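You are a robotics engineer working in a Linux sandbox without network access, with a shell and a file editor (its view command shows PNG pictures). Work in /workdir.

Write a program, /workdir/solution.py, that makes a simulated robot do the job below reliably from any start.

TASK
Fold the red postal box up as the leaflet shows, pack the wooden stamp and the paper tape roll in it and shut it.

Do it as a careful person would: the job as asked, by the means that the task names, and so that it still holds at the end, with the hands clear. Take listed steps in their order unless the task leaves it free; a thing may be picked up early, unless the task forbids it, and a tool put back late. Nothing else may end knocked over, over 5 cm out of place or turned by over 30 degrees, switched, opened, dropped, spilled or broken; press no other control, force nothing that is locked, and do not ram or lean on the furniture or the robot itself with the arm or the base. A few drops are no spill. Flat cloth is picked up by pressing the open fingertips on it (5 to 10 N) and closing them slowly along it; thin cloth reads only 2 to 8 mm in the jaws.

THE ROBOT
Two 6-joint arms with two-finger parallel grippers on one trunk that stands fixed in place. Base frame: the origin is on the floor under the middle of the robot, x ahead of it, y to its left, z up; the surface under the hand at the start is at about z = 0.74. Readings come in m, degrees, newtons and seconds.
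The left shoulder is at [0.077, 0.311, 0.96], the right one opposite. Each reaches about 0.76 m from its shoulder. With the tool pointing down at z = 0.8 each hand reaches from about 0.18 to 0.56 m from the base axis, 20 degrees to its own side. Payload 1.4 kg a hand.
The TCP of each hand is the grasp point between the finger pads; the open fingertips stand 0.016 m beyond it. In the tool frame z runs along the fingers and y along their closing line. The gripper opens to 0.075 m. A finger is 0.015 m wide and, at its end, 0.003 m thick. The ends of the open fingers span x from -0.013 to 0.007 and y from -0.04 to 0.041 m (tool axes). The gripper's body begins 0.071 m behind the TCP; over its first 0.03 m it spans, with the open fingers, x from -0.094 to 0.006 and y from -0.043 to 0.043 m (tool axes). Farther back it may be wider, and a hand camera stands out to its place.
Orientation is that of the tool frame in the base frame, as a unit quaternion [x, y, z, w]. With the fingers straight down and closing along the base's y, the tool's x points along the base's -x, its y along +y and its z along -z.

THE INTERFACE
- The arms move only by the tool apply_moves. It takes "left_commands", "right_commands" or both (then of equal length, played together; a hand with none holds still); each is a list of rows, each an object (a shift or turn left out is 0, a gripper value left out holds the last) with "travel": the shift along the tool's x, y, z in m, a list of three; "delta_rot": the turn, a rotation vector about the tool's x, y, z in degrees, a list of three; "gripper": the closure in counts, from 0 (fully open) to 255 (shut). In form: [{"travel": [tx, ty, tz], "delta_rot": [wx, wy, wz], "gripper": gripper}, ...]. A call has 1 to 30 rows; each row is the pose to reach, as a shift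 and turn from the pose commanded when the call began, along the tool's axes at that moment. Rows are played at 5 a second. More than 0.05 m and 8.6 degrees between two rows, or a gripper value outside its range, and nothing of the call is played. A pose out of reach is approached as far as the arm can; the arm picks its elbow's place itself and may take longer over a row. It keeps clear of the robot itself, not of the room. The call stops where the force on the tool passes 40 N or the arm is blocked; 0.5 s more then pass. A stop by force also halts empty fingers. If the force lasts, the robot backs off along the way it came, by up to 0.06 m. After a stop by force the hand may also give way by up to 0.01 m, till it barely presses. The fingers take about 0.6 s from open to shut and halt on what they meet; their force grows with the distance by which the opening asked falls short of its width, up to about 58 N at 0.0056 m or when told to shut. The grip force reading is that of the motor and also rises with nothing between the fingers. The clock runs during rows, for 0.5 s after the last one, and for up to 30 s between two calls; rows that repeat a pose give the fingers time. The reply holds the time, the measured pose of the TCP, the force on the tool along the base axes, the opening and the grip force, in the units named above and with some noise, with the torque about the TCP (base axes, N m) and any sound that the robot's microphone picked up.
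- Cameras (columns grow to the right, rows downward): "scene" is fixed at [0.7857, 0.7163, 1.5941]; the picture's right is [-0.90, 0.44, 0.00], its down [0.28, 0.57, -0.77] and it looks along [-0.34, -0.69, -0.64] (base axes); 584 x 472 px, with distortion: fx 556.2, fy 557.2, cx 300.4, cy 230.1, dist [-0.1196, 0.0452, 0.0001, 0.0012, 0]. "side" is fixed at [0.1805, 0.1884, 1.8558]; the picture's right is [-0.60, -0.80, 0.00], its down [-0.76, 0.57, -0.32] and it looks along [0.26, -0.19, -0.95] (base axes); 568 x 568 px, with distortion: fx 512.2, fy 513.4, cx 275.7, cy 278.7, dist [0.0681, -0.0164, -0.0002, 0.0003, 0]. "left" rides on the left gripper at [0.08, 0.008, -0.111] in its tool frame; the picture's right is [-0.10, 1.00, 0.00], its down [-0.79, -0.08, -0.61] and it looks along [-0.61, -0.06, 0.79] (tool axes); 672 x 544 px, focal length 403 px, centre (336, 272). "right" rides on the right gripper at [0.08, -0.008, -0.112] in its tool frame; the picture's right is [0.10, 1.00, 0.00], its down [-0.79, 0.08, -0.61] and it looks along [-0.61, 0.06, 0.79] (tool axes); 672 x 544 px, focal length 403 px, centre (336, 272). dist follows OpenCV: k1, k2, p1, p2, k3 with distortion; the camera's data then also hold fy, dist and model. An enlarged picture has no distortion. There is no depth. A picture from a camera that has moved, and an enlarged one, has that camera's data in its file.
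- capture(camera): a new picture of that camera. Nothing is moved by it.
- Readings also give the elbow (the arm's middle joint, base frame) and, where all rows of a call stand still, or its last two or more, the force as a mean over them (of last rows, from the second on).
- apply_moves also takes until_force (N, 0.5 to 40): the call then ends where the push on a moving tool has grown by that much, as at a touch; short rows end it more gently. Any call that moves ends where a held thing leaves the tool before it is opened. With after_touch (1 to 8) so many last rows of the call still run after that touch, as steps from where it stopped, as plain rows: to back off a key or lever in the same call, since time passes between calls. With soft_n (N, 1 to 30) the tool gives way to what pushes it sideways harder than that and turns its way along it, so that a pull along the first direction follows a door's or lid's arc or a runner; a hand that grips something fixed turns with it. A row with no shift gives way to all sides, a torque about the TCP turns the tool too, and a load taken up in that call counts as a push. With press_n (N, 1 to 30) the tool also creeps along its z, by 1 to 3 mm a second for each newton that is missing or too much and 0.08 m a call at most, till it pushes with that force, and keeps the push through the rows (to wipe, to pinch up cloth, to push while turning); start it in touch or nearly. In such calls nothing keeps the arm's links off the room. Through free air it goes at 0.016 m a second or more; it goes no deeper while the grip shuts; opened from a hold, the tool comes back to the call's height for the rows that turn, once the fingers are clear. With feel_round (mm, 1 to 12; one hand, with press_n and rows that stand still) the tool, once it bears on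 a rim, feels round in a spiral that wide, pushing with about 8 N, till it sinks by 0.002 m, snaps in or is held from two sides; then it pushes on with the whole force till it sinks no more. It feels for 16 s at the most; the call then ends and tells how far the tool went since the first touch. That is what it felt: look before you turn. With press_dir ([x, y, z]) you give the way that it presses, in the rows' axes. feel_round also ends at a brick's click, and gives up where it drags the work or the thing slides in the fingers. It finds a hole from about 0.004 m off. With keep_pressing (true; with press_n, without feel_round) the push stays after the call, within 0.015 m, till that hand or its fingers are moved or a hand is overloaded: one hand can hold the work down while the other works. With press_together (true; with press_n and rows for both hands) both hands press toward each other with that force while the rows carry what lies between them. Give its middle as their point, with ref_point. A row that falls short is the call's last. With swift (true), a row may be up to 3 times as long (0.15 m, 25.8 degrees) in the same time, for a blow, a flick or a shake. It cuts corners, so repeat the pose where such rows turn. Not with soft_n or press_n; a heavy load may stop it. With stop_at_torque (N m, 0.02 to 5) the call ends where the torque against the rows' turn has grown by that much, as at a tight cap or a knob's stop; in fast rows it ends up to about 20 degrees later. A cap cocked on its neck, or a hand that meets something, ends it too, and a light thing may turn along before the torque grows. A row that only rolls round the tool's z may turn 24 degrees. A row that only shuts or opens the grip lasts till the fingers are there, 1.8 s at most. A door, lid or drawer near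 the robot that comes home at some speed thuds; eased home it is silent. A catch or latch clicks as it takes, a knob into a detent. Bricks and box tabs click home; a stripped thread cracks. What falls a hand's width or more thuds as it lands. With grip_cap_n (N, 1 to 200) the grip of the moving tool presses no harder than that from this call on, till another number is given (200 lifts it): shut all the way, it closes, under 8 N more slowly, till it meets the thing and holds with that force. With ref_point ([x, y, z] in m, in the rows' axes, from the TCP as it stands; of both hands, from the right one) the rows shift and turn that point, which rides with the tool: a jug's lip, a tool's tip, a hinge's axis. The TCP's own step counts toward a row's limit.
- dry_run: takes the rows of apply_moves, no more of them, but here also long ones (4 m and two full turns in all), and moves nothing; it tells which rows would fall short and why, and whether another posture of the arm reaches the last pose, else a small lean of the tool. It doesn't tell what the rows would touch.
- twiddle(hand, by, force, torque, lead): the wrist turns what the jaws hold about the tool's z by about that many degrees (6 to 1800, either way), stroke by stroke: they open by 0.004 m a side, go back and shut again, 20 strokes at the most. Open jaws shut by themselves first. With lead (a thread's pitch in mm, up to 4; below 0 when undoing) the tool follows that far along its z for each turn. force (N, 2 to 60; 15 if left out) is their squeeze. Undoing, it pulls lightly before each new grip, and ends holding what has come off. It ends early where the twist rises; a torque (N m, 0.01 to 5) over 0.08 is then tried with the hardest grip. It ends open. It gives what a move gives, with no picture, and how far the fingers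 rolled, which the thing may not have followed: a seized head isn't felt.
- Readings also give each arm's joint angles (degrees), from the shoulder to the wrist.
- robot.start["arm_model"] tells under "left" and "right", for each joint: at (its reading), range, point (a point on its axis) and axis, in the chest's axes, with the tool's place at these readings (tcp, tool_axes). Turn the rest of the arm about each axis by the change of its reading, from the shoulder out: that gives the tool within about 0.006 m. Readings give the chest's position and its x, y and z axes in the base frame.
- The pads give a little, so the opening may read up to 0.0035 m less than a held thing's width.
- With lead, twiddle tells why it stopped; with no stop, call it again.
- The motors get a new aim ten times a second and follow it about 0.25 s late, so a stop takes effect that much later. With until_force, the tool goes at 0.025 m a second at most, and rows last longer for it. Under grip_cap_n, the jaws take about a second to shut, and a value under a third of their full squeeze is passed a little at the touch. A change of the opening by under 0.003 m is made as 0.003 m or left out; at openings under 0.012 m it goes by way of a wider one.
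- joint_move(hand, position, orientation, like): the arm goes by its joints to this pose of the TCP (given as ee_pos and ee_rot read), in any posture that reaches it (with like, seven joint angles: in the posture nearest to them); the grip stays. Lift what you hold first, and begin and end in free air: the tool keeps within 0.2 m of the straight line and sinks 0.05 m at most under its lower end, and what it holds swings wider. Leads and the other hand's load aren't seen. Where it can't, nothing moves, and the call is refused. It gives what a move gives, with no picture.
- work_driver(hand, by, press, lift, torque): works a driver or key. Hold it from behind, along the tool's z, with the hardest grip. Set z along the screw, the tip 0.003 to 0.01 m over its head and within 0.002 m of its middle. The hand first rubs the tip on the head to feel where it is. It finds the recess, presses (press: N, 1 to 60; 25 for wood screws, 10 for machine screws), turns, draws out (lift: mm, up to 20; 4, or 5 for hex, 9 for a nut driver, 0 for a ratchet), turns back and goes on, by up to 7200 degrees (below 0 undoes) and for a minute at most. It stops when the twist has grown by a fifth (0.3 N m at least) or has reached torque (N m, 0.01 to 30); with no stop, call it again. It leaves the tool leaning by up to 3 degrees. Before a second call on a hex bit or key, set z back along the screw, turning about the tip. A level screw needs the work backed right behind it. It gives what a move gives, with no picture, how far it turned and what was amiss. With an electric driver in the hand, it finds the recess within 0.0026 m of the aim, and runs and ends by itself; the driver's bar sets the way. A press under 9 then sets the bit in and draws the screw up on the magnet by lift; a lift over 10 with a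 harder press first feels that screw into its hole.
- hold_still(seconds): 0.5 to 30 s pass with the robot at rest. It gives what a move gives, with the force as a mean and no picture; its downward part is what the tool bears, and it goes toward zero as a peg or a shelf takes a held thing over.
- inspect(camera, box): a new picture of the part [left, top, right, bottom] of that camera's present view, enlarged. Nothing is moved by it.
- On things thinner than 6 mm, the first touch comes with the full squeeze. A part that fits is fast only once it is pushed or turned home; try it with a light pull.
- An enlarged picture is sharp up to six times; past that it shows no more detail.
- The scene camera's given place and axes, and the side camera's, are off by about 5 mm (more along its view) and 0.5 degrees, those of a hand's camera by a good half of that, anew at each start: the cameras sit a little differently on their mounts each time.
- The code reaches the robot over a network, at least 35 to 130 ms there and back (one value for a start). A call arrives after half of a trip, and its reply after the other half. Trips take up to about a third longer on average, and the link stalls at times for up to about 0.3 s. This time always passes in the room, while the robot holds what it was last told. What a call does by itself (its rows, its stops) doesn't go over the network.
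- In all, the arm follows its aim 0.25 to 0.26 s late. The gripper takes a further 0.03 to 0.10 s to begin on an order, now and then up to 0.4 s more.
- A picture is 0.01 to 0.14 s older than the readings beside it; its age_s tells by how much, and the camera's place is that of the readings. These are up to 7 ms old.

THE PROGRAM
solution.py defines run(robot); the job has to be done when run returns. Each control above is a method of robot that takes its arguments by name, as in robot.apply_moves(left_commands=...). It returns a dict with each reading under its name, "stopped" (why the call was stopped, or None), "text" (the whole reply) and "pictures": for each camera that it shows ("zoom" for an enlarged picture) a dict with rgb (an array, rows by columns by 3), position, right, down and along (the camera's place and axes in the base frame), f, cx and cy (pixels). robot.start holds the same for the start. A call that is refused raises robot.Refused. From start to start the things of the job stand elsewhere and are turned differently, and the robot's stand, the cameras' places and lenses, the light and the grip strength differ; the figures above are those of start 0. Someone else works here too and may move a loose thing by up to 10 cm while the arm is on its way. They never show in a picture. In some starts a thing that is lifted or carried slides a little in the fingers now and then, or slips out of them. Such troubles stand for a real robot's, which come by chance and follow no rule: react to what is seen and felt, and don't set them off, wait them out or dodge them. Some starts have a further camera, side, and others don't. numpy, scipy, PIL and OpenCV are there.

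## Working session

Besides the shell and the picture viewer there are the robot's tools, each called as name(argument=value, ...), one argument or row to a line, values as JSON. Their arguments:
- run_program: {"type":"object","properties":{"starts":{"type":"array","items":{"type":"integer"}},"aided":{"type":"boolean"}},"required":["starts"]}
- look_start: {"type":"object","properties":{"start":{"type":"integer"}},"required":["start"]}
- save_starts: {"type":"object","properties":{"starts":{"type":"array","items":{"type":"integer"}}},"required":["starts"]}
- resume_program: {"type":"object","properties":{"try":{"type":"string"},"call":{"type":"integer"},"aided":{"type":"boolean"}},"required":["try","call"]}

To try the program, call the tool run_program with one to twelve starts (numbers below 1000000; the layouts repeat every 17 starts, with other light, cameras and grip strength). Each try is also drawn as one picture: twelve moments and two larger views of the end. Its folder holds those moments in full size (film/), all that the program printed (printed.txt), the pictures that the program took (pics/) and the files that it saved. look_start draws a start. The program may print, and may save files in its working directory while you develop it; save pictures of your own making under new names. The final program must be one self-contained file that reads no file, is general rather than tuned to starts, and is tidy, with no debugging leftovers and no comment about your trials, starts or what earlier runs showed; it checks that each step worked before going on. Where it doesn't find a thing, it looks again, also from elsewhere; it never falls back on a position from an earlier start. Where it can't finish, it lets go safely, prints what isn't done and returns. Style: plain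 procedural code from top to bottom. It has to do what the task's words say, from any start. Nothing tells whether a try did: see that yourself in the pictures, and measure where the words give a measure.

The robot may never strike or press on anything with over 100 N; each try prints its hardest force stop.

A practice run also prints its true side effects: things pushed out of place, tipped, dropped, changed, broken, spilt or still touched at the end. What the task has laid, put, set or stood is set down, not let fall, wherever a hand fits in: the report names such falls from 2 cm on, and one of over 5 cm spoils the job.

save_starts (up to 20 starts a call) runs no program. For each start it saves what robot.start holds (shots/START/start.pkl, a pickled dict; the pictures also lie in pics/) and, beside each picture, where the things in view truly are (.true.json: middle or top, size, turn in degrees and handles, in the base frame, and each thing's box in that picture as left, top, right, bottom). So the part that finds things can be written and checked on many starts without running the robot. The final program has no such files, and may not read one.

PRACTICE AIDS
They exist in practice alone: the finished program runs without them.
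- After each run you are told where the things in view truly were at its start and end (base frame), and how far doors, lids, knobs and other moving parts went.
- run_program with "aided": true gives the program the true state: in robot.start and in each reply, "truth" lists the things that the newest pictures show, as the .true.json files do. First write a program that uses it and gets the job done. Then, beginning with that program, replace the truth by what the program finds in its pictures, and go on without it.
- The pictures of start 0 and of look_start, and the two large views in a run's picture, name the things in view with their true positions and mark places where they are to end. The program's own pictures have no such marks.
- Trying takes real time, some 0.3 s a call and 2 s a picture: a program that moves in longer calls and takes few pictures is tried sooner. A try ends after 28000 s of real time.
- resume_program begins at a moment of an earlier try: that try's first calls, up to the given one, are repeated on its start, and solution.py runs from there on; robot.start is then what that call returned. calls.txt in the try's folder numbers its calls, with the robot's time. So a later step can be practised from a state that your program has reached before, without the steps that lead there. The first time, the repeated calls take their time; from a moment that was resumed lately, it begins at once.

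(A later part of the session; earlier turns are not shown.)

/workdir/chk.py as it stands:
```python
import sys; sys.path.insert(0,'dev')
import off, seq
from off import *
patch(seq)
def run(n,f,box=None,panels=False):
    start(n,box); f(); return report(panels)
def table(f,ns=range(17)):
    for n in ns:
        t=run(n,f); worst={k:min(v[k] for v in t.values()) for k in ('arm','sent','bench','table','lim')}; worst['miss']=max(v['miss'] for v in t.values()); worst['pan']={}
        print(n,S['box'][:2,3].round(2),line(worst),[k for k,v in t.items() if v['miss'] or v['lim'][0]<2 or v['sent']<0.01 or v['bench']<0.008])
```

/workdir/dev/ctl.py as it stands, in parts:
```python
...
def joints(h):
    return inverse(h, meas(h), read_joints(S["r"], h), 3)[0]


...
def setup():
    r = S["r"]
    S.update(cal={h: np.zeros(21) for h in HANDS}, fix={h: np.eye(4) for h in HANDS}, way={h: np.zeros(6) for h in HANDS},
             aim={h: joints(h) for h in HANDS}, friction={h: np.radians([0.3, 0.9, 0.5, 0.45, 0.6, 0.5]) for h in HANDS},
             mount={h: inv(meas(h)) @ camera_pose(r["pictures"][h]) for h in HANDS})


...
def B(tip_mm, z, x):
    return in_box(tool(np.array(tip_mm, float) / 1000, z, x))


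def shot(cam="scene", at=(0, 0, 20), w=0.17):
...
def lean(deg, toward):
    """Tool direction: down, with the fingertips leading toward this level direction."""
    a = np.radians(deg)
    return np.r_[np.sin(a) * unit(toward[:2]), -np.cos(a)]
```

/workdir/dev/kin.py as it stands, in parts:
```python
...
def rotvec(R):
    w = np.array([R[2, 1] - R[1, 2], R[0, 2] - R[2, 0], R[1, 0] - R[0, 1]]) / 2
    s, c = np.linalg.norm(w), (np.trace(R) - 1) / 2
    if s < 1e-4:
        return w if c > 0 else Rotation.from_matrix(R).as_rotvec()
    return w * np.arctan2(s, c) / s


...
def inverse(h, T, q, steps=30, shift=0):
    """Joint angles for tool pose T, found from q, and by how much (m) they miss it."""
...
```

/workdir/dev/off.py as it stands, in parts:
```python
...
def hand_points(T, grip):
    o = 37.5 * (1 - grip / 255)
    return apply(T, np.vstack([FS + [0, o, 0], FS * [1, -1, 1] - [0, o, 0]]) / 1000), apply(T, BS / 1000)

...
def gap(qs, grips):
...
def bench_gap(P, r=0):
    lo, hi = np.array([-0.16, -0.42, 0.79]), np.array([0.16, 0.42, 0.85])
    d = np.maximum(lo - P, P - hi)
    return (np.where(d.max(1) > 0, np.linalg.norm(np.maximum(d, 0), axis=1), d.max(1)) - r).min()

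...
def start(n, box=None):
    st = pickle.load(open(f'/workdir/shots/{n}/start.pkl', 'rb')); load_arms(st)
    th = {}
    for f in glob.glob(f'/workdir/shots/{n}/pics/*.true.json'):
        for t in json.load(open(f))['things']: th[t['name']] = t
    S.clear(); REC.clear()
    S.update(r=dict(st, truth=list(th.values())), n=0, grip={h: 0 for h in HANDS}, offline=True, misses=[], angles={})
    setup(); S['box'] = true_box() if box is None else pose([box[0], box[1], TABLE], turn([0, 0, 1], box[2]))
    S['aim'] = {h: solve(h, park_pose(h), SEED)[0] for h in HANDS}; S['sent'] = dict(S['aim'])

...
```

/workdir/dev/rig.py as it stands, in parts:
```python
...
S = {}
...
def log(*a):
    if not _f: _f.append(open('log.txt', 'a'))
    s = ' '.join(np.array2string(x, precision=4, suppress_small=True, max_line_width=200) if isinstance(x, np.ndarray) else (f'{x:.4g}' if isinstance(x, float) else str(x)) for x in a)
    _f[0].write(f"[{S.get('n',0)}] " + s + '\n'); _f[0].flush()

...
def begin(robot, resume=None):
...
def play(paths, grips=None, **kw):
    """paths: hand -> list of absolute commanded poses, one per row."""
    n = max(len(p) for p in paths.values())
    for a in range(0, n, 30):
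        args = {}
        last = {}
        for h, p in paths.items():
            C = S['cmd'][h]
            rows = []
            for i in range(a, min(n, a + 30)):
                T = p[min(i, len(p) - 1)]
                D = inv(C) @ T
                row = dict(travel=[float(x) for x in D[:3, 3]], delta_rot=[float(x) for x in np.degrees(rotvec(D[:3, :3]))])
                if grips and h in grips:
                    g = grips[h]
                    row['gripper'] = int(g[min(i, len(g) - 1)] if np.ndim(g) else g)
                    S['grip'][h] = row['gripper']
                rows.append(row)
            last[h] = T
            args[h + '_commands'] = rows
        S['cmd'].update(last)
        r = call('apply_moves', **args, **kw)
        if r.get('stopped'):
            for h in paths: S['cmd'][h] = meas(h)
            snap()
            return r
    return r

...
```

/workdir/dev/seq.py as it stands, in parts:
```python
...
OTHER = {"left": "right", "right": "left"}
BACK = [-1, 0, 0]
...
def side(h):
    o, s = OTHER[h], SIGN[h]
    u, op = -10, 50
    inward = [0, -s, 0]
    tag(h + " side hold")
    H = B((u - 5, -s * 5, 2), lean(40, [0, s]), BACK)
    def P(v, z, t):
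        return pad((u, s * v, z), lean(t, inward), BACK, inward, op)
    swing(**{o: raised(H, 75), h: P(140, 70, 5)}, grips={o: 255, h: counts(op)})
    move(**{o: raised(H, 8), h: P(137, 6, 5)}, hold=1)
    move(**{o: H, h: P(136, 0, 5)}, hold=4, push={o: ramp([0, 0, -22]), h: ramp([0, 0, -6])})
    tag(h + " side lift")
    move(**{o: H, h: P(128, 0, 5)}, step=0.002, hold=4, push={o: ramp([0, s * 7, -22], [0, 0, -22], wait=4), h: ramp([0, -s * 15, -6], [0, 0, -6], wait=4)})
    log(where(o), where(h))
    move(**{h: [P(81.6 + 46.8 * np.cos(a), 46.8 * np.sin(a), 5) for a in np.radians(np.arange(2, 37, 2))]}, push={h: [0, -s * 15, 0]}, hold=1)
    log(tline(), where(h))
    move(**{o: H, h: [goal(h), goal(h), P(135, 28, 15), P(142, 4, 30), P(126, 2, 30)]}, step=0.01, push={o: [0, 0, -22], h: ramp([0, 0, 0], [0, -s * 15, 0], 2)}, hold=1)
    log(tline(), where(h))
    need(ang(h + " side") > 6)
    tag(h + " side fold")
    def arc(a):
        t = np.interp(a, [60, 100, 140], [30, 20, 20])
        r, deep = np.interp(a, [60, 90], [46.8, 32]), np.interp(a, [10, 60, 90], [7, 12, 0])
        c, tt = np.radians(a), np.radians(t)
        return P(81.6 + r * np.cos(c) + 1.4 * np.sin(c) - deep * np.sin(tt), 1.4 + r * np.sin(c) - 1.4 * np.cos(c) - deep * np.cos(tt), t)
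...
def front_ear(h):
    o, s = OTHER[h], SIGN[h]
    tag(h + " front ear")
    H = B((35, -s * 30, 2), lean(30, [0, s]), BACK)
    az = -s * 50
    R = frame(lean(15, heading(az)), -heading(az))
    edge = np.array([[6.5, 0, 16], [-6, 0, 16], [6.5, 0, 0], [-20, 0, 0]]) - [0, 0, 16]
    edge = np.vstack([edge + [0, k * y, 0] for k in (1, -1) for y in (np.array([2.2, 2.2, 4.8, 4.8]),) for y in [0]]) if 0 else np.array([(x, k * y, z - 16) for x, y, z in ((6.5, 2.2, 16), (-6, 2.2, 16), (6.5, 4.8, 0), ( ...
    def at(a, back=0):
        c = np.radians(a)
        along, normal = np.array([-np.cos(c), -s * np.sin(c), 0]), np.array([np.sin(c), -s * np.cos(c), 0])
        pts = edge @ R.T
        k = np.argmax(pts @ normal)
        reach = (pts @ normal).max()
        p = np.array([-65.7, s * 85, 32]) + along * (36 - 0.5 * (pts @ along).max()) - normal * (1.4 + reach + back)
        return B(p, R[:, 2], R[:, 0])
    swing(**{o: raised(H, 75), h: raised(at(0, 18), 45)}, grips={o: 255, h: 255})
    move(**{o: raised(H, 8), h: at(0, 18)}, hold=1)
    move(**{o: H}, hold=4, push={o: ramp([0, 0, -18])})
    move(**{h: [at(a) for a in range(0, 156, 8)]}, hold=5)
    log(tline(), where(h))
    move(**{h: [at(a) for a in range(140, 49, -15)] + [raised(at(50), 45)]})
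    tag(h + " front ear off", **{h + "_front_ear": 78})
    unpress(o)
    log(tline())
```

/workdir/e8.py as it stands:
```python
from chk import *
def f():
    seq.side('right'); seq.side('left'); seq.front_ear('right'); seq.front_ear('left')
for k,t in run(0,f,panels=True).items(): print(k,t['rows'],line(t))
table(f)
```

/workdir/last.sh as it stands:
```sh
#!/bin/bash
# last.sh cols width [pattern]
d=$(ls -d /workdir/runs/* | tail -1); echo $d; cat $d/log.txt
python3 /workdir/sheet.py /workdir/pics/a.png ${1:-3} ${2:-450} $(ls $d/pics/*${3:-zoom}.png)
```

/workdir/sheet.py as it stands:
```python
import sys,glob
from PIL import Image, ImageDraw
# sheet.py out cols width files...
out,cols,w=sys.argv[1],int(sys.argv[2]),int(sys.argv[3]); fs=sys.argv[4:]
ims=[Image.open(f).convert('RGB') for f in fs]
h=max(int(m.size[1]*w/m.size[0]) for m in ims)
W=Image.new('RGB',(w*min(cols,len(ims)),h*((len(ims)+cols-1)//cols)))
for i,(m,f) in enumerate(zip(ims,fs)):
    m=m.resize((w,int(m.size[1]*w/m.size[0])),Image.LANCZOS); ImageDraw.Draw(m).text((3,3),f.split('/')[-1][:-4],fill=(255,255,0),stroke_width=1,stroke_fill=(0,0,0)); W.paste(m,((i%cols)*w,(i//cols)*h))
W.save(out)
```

```bash
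cd /workdir; sed -i "s/offline=True, misses=\[\], angles={})/offline=True, misses=[], angles={}, aim={h: SEED for h in HANDS})/" dev/off.py; sed -i 's/friction={h: np.radians(\[0.3, 0.9, 0.5, 0.45, 0.6, 0.5\])/friction={h: np.radians([0.2, 0.85, 0.5, 0.5, 0.6, 0.5])/; /S\["friction"\]\[h\] = np.nanmedian/d' dev/ctl.py; time python3 e8.py
```

```text
right side hold 26 miss   0 lim  22r4 arm  87/ 88 bench  87 table  34 l:base=-1 r:base=3 r:right side=2
right side lift 40 miss   0 lim  41r3 arm  75/ 29 bench  87 table  34 l:base=-1 r:base=2 r:right side=-1
right side fold 40 miss   0 lim  42r3 arm  24/ 58 bench  87 table  34 l:base=-1 r:right side=2
right side off 10 miss   0 lim  51l5 arm  77/ 77 bench 115 table  34 l:base=-1
left side hold 20 miss   0 lim  36l4 arm  76/ 76 bench  56 table  34 l:left side=2 r:right side=-1 r:right back ear=-1 l:base=3 r:base=-1
left side lift 42 miss   0 lim  42r3 arm  74/ 39 bench  56 table  34 l:base=2 l:left side=-1 r:base=-1 r:right side=-1 r:right back ear=-1
left side fold 38 miss   0 lim  42l4 arm  24/ 66 bench  56 table  34 l:left side=-1 r:base=-1 r:right side=-1 r:right back ear=-1
left side off 6 miss   0 lim  42l4 arm  77/ 77 bench  93 table  34 r:base=-1 r:right side=-1 r:right back ear=-1
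right front ear 58 miss   0 lim  24r3 arm  55/ 77 bench  11 table  48 r:right front ear=-1 l:left side=4 l:left back ear=4 l:base=-1
right front ear off 6 miss   0 lim  37r3 arm  69/ 69 bench  56 table  48 l:base=-1 l:left side=4 l:left back ear=4
left front ear 58 miss   0 lim  30l3 arm  25/ 25 bench  48 table  48 l:left front ear=-1 r:right side=4 r:right back ear=4 r:base=-1
left front ear off 6 miss   0 lim  40l3 arm  67/ 67 bench  73 table  48 r:base=-1 r:right side=4 r:right back ear=4
0 [ 0.39 -0.01] miss   0 lim  22r4 arm  24/ 25 bench  11 table  34  []
1 [ 0.32 -0.01] miss   0 lim  13r3 arm  22/ 22 bench  -2 table  34  ['right side hold', 'right side lift', 'right side fold', 'left side hold', 'left side lift', 'left side fold', 'right front ear', 'left front ear']
2 [0.41 0.01] miss   0 lim  21r4 arm  24/ 22 bench  16 table  34  []
3 [0.33 0.02] miss   0 lim  16l3 arm  24/ 15 bench -10 table  34  ['left side hold', 'left side lift', 'left side fold', 'right front ear']
4 [ 0.45 -0.01] miss  13 lim -15r3 arm  18/ 14 bench  37 table  34  ['left front ear', 'left front ear off']
5 [ 0.38 -0.  ] miss   0 lim  22r4 arm  24/ 21 bench  10 table  34  []
6 [ 0.4  -0.04] miss   0 lim  21r4 arm  21/ 11 bench  10 table  34  []
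7 [ 0.34 -0.13] miss   0 lim  11r3 arm  24/  2 bench  -3 table  34  ['right side hold', 'right side lift', 'right side fold', 'left side lift']
8 [ 0.36 -0.02] miss   0 lim  19r3 arm  24/ 22 bench  10 table  34  []
9 [ 0.45 -0.04] miss  11 lim -15l3 arm  18/ 18 bench  46 table  34  ['right front ear', 'right front ear off', 'left front ear']
10 [0.39 0.02] miss   0 lim  21r4 arm  24/ 21 bench  10 table  34  []
11 [ 0.36 -0.07] miss   0 lim  12r3 arm  19/ 19 bench  10 table  34  []
12 [ 0.38 -0.19] miss   0 lim  14r3 arm  24/  5 bench  10 table  34  ['left side lift']
13 [0.44 0.01] miss   0 lim  22r4 arm  23/ 22 bench  55 table  34  []
14 [0.3 0. ] miss   0 lim  11l3 arm  21/ 21 bench -19 table  34  ['right side hold', 'right side lift', 'right side fold', 'left side hold', 'left side lift', 'left side fold', 'right front ear', 'left front ear']
15 [ 0.46 -0.05] miss  29 lim -15r3 arm  24/ 11 bench  36 table   5  ['left front ear', 'left front ear off']
16 [ 0.38 -0.12] miss  76 lim -15l3 arm  21/ 24 bench   3 table   2  ['right side hold', 'right side lift', 'right side off', 'left side hold', 'left side lift', 'left side fold', 'right front ear']
real	0m56.347s
user	0m56.372s
sys	0m0.144s
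```

```bash
cd /workdir; python3 - <<'E'
s=open('dev/seq.py').read()
s=s.replace("H = B((u - 5, -s * 5, 2), lean(40, [0, s]), BACK)","H = B((u - 5, -s * 18, 2), lean(23, [0, s]), BACK)")
s=s.replace("u, op = -10, 50","u, op = 0, 42").replace("P(140, 70, 5)","P(140, 70, 7)").replace("P(137, 6, 5)","P(137, 6, 7)").replace("P(136, 0, 5)","P(136, 0, 7)").replace("P(128, 0, 5)","P(128, 0, 7)").replace("np.sin(a), 5) for","np.sin(a), 7) for")
s=s.replace("[30, 20, 20])","[30, 25, 27])")
s=s.replace("H = B((35, -s * 30, 2), lean(30, [0, s]), BACK)","H = B((35, -s * 25, 2), lean(20, [0, s]), BACK)")
s=s.replace("""    edge = np.array([[6.5, 0, 16], [-6, 0, 16], [6.5, 0, 0], [-20, 0, 0]]) - [0, 0, 16]
""","").replace("edge = np.vstack([edge + [0, k * y, 0] for k in (1, -1) for y in (np.array([2.2, 2.2, 4.8, 4.8]),) for y in [0]]) if 0 else ","edge = ")
open('dev/seq.py','w').write(s)
E
sed -i '$d' e8.py; python3 e8.py
cat > solution.py <<'E'
import sys; sys.path.insert(0,'/workdir/dev')
from seq import *
def run(robot):
    try: go_(robot)
    except Abort: shot('scene',(0,0,30),0.17)
def go_(robot):
    begin(robot,(9,36))
    for h in HANDS: S['friction'][h]=np.radians([0.2,0.85,0.5,0.5,0.6,0.5])
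    side('right'); side('left'); front_ear('right'); front_ear('left')
E
```

```text
right side hold 26 miss   0 lim  22r4 arm  88/ 89 bench 100 table  57 l:base=-1 r:right side=2
right side lift 40 miss   0 lim  44r3 arm  71/ 14 bench  98 table  57 l:base=-1 r:base=4 r:right side=-1
right side fold 40 miss   0 lim  44r3 arm  34/ 53 bench  99 table  57 l:base=-1 r:right side=2
right side off 10 miss   0 lim  45l4 arm  89/ 89 bench 123 table  57 l:base=-1
left side hold 16 miss   0 lim  36l4 arm  87/ 88 bench  77 table  57 l:left side=2 r:base=-1
left side lift 40 miss   0 lim  42l4 arm  70/  6 bench  77 table  57 l:base=4 l:left side=-1 r:base=-1
left side fold 40 miss   0 lim  40l4 arm  33/ 46 bench  77 table  57 l:left side=2 r:base=-1
left side off 10 miss   0 lim  40l4 arm  88/ 88 bench 106 table  57 r:base=-1
right front ear 58 miss   0 lim  24r3 arm  28/ 48 bench  11 table  61 r:right front ear=-1 l:base=-1
right front ear off 6 miss   0 lim  35l4 arm  44/ 44 bench  56 table  61 l:base=-1
left front ear 58 miss   0 lim  30l3 arm   9/  9 bench  48 table  61 l:left front ear=-1 r:base=-1
left front ear off 6 miss   0 lim  40l3 arm  44/ 44 bench  73 table  61 r:base=-1
```

```bash
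cd /workdir; cat > solution.py <<'E'
import sys; sys.path.insert(0,'/workdir/dev')
from seq import *
import off, re
def probe(h,Ts,name):
    o=OTHER[h]
    C=S['cmd'][h]
    rows=[dict(travel=[float(x) for x in (inv(C)@T)[:3,3]],delta_rot=[float(x) for x in np.degrees(rotvec((inv(C)@T)[:3,:3]))]) for T in Ts]
    r=S['robot'].dry_run(**{h+'_commands':rows})
    log(name,r['text'][:330].replace('\n',' | '))
    q=joints(h); qm=joints(o); qc=inverse(o,S['cmd'][o],qm)[0]
    out=[]
    for i,T in enumerate(Ts):
        q=inverse(h,T,q)[0]
        f,b=off.hand_points(T,S['grip'][h])
        out.append(f"{i+1}:{off.gap({h:q,o:qm},S['grip'])*1000:.0f}/{off.gap({h:q,o:qc},S['grip'])*1000:.0f}" if name[0]!='b' else f"{i+1}:{off.bench_gap(np.vstack([f,b]))*1000:.0f}")
    log(' '.join(out))
def run(robot):
    begin(robot,(21,57))
    x=[-1,0,0]
    probe('right',[B((10,v,60),lean(10,[0,1]),x) for v in range(-120,0,8)],'a')
    probe('right',[B((10,v,30),lean(35,[0,1]),x) for v in range(-60,60,8)],'c')
    probe('right',[B((-110,v,60),lean(0,[0,1]),[-0.5,-1,0]) for v in range(-200,-20,12)],'d')
    probe('right',[B((u,-180,0),lean(20,[1,0]),x) for u in range(0,-120,-8)],'bench')
    probe('right',[B((u,-180,10),lean(0,[1,0]),[0,-1,0]) for u in range(-110,-230,-8)],'bench2')
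E
```

```text
(no output)
```

resume_program(
  try="021_start0",
  call=57,
  aided=true,
)

```text
start 0: the program ran to its end; ended at 90 s after 5 calls; force stops 0; side effects: kit box is still touched; picture: runs/023_start0/film.png
truly, at the start (base frame, m): red postal box middle [0.389, -0.012, 0.741], turned -97.0 degrees; wooden stamp middle [0.374, 0.184, 0.749], turned -5.0 degrees; red postal box inside top [0.391, -0.012, 0.743], turned -97.0 degrees; paper tape roll middle [0.388, -0.258, 0.749], turned 84.0 degrees; red postal box right side middle [0.375, -0.117, 0.741], turned to -0.0 degrees (shut 90.0, open 0.0); red postal box right front ear middle [0.281, -0.104, 0.741], turned to -0.0 degrees (shut 90.0, open 0.0); red postal box right back ear middle [0.467, -0.128, 0.741], turned to 0.0 degrees (shut 90.0, open 0.0); red postal box front wall middle [0.296, 0.0, 0.741], turned to -0.0 degrees (shut 90.0, open 0.0); red postal box wall top middle [0.269, 0.003, 0.741], turned to -0.0 degrees (shut 90.0, open 0.0); red postal box back wall middle [0.481, -0.024, 0.741], turned to -0.0 degrees (shut 90.0, open 0.0); red postal box right lid wing middle [0.559, -0.13, 0.741], turned to 0.0 degrees (shut 90.0, open 0.0); red postal box inner wall middle [0.242, 0.007, 0.741], turned to 0.0 degrees (shut 90.0, open 0.0); red postal box lid middle [0.569, -0.035, 0.741], turned to 0.0 degrees (shut 90.0, open 0.0); red postal box left side middle [0.402, 0.093, 0.741], turned to -0.0 degrees (shut 90.0, open 0.0); red postal box left front ear middle [0.308, 0.105, 0.741], turned to -0.0 degrees (shut 90.0, open 0.0); red postal box left back ear middle [0.494, 0.081, 0.741], turned to 0.0 degrees (shut 90.0, open 0.0)
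truly, at the end (base frame, m): red postal box middle [0.389, -0.012, 0.741], turned -97.0 degrees; wooden stamp middle [0.374, 0.184, 0.749], turned -5.0 degrees; red postal box inside top [0.391, -0.012, 0.743], turned -97.0 degrees; paper tape roll middle [0.388, -0.258, 0.749], turned 84.0 degrees; red postal box right side middle [0.376, -0.116, 0.746], turned to 9.7 degrees (shut 90.0, open 0.0); red postal box left side middle [0.402, 0.093, 0.741], turned to 0.1 degrees (shut 90.0, open 0.0); red postal box right back ear middle [0.468, -0.128, 0.746], turned to 0.0 degrees (shut 90.0, open 0.0); red postal box left front ear middle [0.308, 0.105, 0.742], turned to 0.0 degrees (shut 90.0, open 0.0); red postal box front wall middle [0.296, 0.0, 0.741], turned to 0.0 degrees (shut 90.0, open 0.0); red postal box right front ear middle [0.281, -0.104, 0.746], turned to -0.0 degrees (shut 90.0, open 0.0); red postal box left back ear middle [0.494, 0.081, 0.742], turned to 0.1 degrees (shut 90.0, open 0.0); red postal box back wall middle [0.481, -0.024, 0.741], turned to 0.1 degrees (shut 90.0, open 0.0); red postal box wall top middle [0.269, 0.003, 0.742], turned to 0.0 degrees (shut 90.0, open 0.0); red postal box inner wall middle [0.242, 0.007, 0.742], turned to -0.0 degrees (shut 90.0, open 0.0); red postal box right lid wing middle [0.56, -0.129, 0.742], turned to -0.0 degrees (shut 90.0, open 0.0); red postal box left lid wing middle [0.584, 0.059, 0.742], turned to -0.0 degrees (shut 90.0, open 0.0)
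truly, parts that move: red postal box right side turns from 90 (shut) to 0 (open) degrees: -0 at the start, -0 to 27.1 on the way, 9.7 at the end; red postal box right front ear turns from 90 (shut) to 0 (open) degrees: -0 at the start, -0 to -0 on the way, -0 at the end; red postal box right back ear turns from 90 (shut) to 0 (open) degrees: 0 at the start, 0 to 0.1 on the way, 0 at the end; red postal box front wall turns from 90 (shut) to 0 (open) degrees: -0 at the start, -0 to -0 on the way, 0 at the end; red postal box wall top turns from 90 (shut) to 0 (open) degrees: -0 at the start, -0 to -0 on the way, 0 at the end; red postal box back wall turns from 90 (shut) to 0 (open) degrees: -0 at the start, -0 to 0.1 on the way, 0.1 at the end; red postal box right lid wing turns from 90 (shut) to 0 (open) degrees: 0 at the start, 0 to 0 on the way, -0 at the end; red postal box inner wall turns from 90 (shut) to 0 (open) degrees: 0 at the start, 0 to 0 on the way, -0 at the end
```

```bash
cd /workdir; ./last.sh 5 400 2>/dev/null
```

```text
/workdir/runs/023_start0
[57] a every row is in reach
[57] 1:145/186 2:137/178 3:130/170 4:122/162 5:114/154 6:107/146 7:99/139 8:92/131 9:84/123 10:77/115 11:69/108 12:62/100 13:54/92 14:46/85 15:39/77
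[57] c every row is in reach
[57] 1:99/130 2:91/122 3:83/115 4:75/107 5:67/99 6:59/92 7:52/84 8:44/76 9:36/69 10:28/61 11:20/54 12:12/46 13:5/39 14:1/33 15:0/27
[57] d every row is in reach
[57] 1:184/207 2:174/193 3:163/179 4:153/166 5:143/153 6:132/140 7:119/127 8:107/114 9:95/101 10:83/88 11:71/76 12:59/63 13:47/50 14:36/38 15:25/26
[57] bench right hand would fall short: row 9, 10, 11, 12, 13, 14, 15 (row 9: the arm would meet the robot's body; short by 0.01 m and 0.0 degrees; no clear posture reaches the last pose from here; it does with the tool turned by [4.0, 30.0, 0.0] degrees about the base axes)
[57] 1:46 2:38 3:30 4:22 5:14 6:6 7:-2 8:-8 9:-13 10:-19 11:-26 12:-30 13:-30 14:-30 15:-30
[57] bench2 right hand would fall short: row 6, 7, 8, 9, 10, 11, 12, 13, 14, 15 (row 6: the arm would meet the robot's body; short by 0.005 m and 0.0 degrees; no clear posture reaches the last pose from here)
[57] 1:39 2:31 3:23 4:15 5:7 6:-1 7:-9 8:-17 9:-24 10:-29 11:-30 12:-30 13:-30 14:-30 15:-30
```

```bash
cd /workdir; ls; ls dev; cat solution.py; wc -l dev/*.py
```

```text
cams.py
chk.py
dev
e1.py
e2.py
e3.py
e4.py
e5.py
e6.py
e7.py
e8.py
last.sh
pics
piv.py
rect.py
runs
sheet.py
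shots
show.py
solution.py
start0
top.py
__pycache__
ctl.py
kin.py
model.py
off.py
rig.py
seq.py
import sys; sys.path.insert(0,'/workdir/dev')
from seq import *
import off, re
def probe(h,Ts,name):
    o=OTHER[h]
    C=S['cmd'][h]
    rows=[dict(travel=[float(x) for x in (inv(C)@T)[:3,3]],delta_rot=[float(x) for x in np.degrees(rotvec((inv(C)@T)[:3,:3]))]) for T in Ts]
    r=S['robot'].dry_run(**{h+'_commands':rows})
    log(name,r['text'][:330].replace('\n',' | '))
    q=joints(h); qm=joints(o); qc=inverse(o,S['cmd'][o],qm)[0]
    out=[]
    for i,T in enumerate(Ts):
        q=inverse(h,T,q)[0]
        f,b=off.hand_points(T,S['grip'][h])
        out.append(f"{i+1}:{off.gap({h:q,o:qm},S['grip'])*1000:.0f}/{off.gap({h:q,o:qc},S['grip'])*1000:.0f}" if name[0]!='b' else f"{i+1}:{off.bench_gap(np.vstack([f,b]))*1000:.0f}")
    log(' '.join(out))
def run(robot):
    begin(robot,(21,57))
    x=[-1,0,0]
    probe('right',[B((10,v,60),lean(10,[0,1]),x) for v in range(-120,0,8)],'a')
    probe('right',[B((10,v,30),lean(35,[0,1]),x) for v in range(-60,60,8)],'c')
    probe('right',[B((-110,v,60),lean(0,[0,1]),[-0.5,-1,0]) for v in range(-200,-20,12)],'d')
    probe('right',[B((u,-180,0),lean(20,[1,0]),x) for u in range(0,-120,-8)],'bench')
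    probe('right',[B((u,-180,10),lean(0,[1,0]),[0,-1,0]) for u in range(-110,-230,-8)],'bench2')
  313 dev/ctl.py
  110 dev/kin.py
  158 dev/model.py
  167 dev/off.py
  140 dev/rig.py
   96 dev/seq.py
  984 total
```

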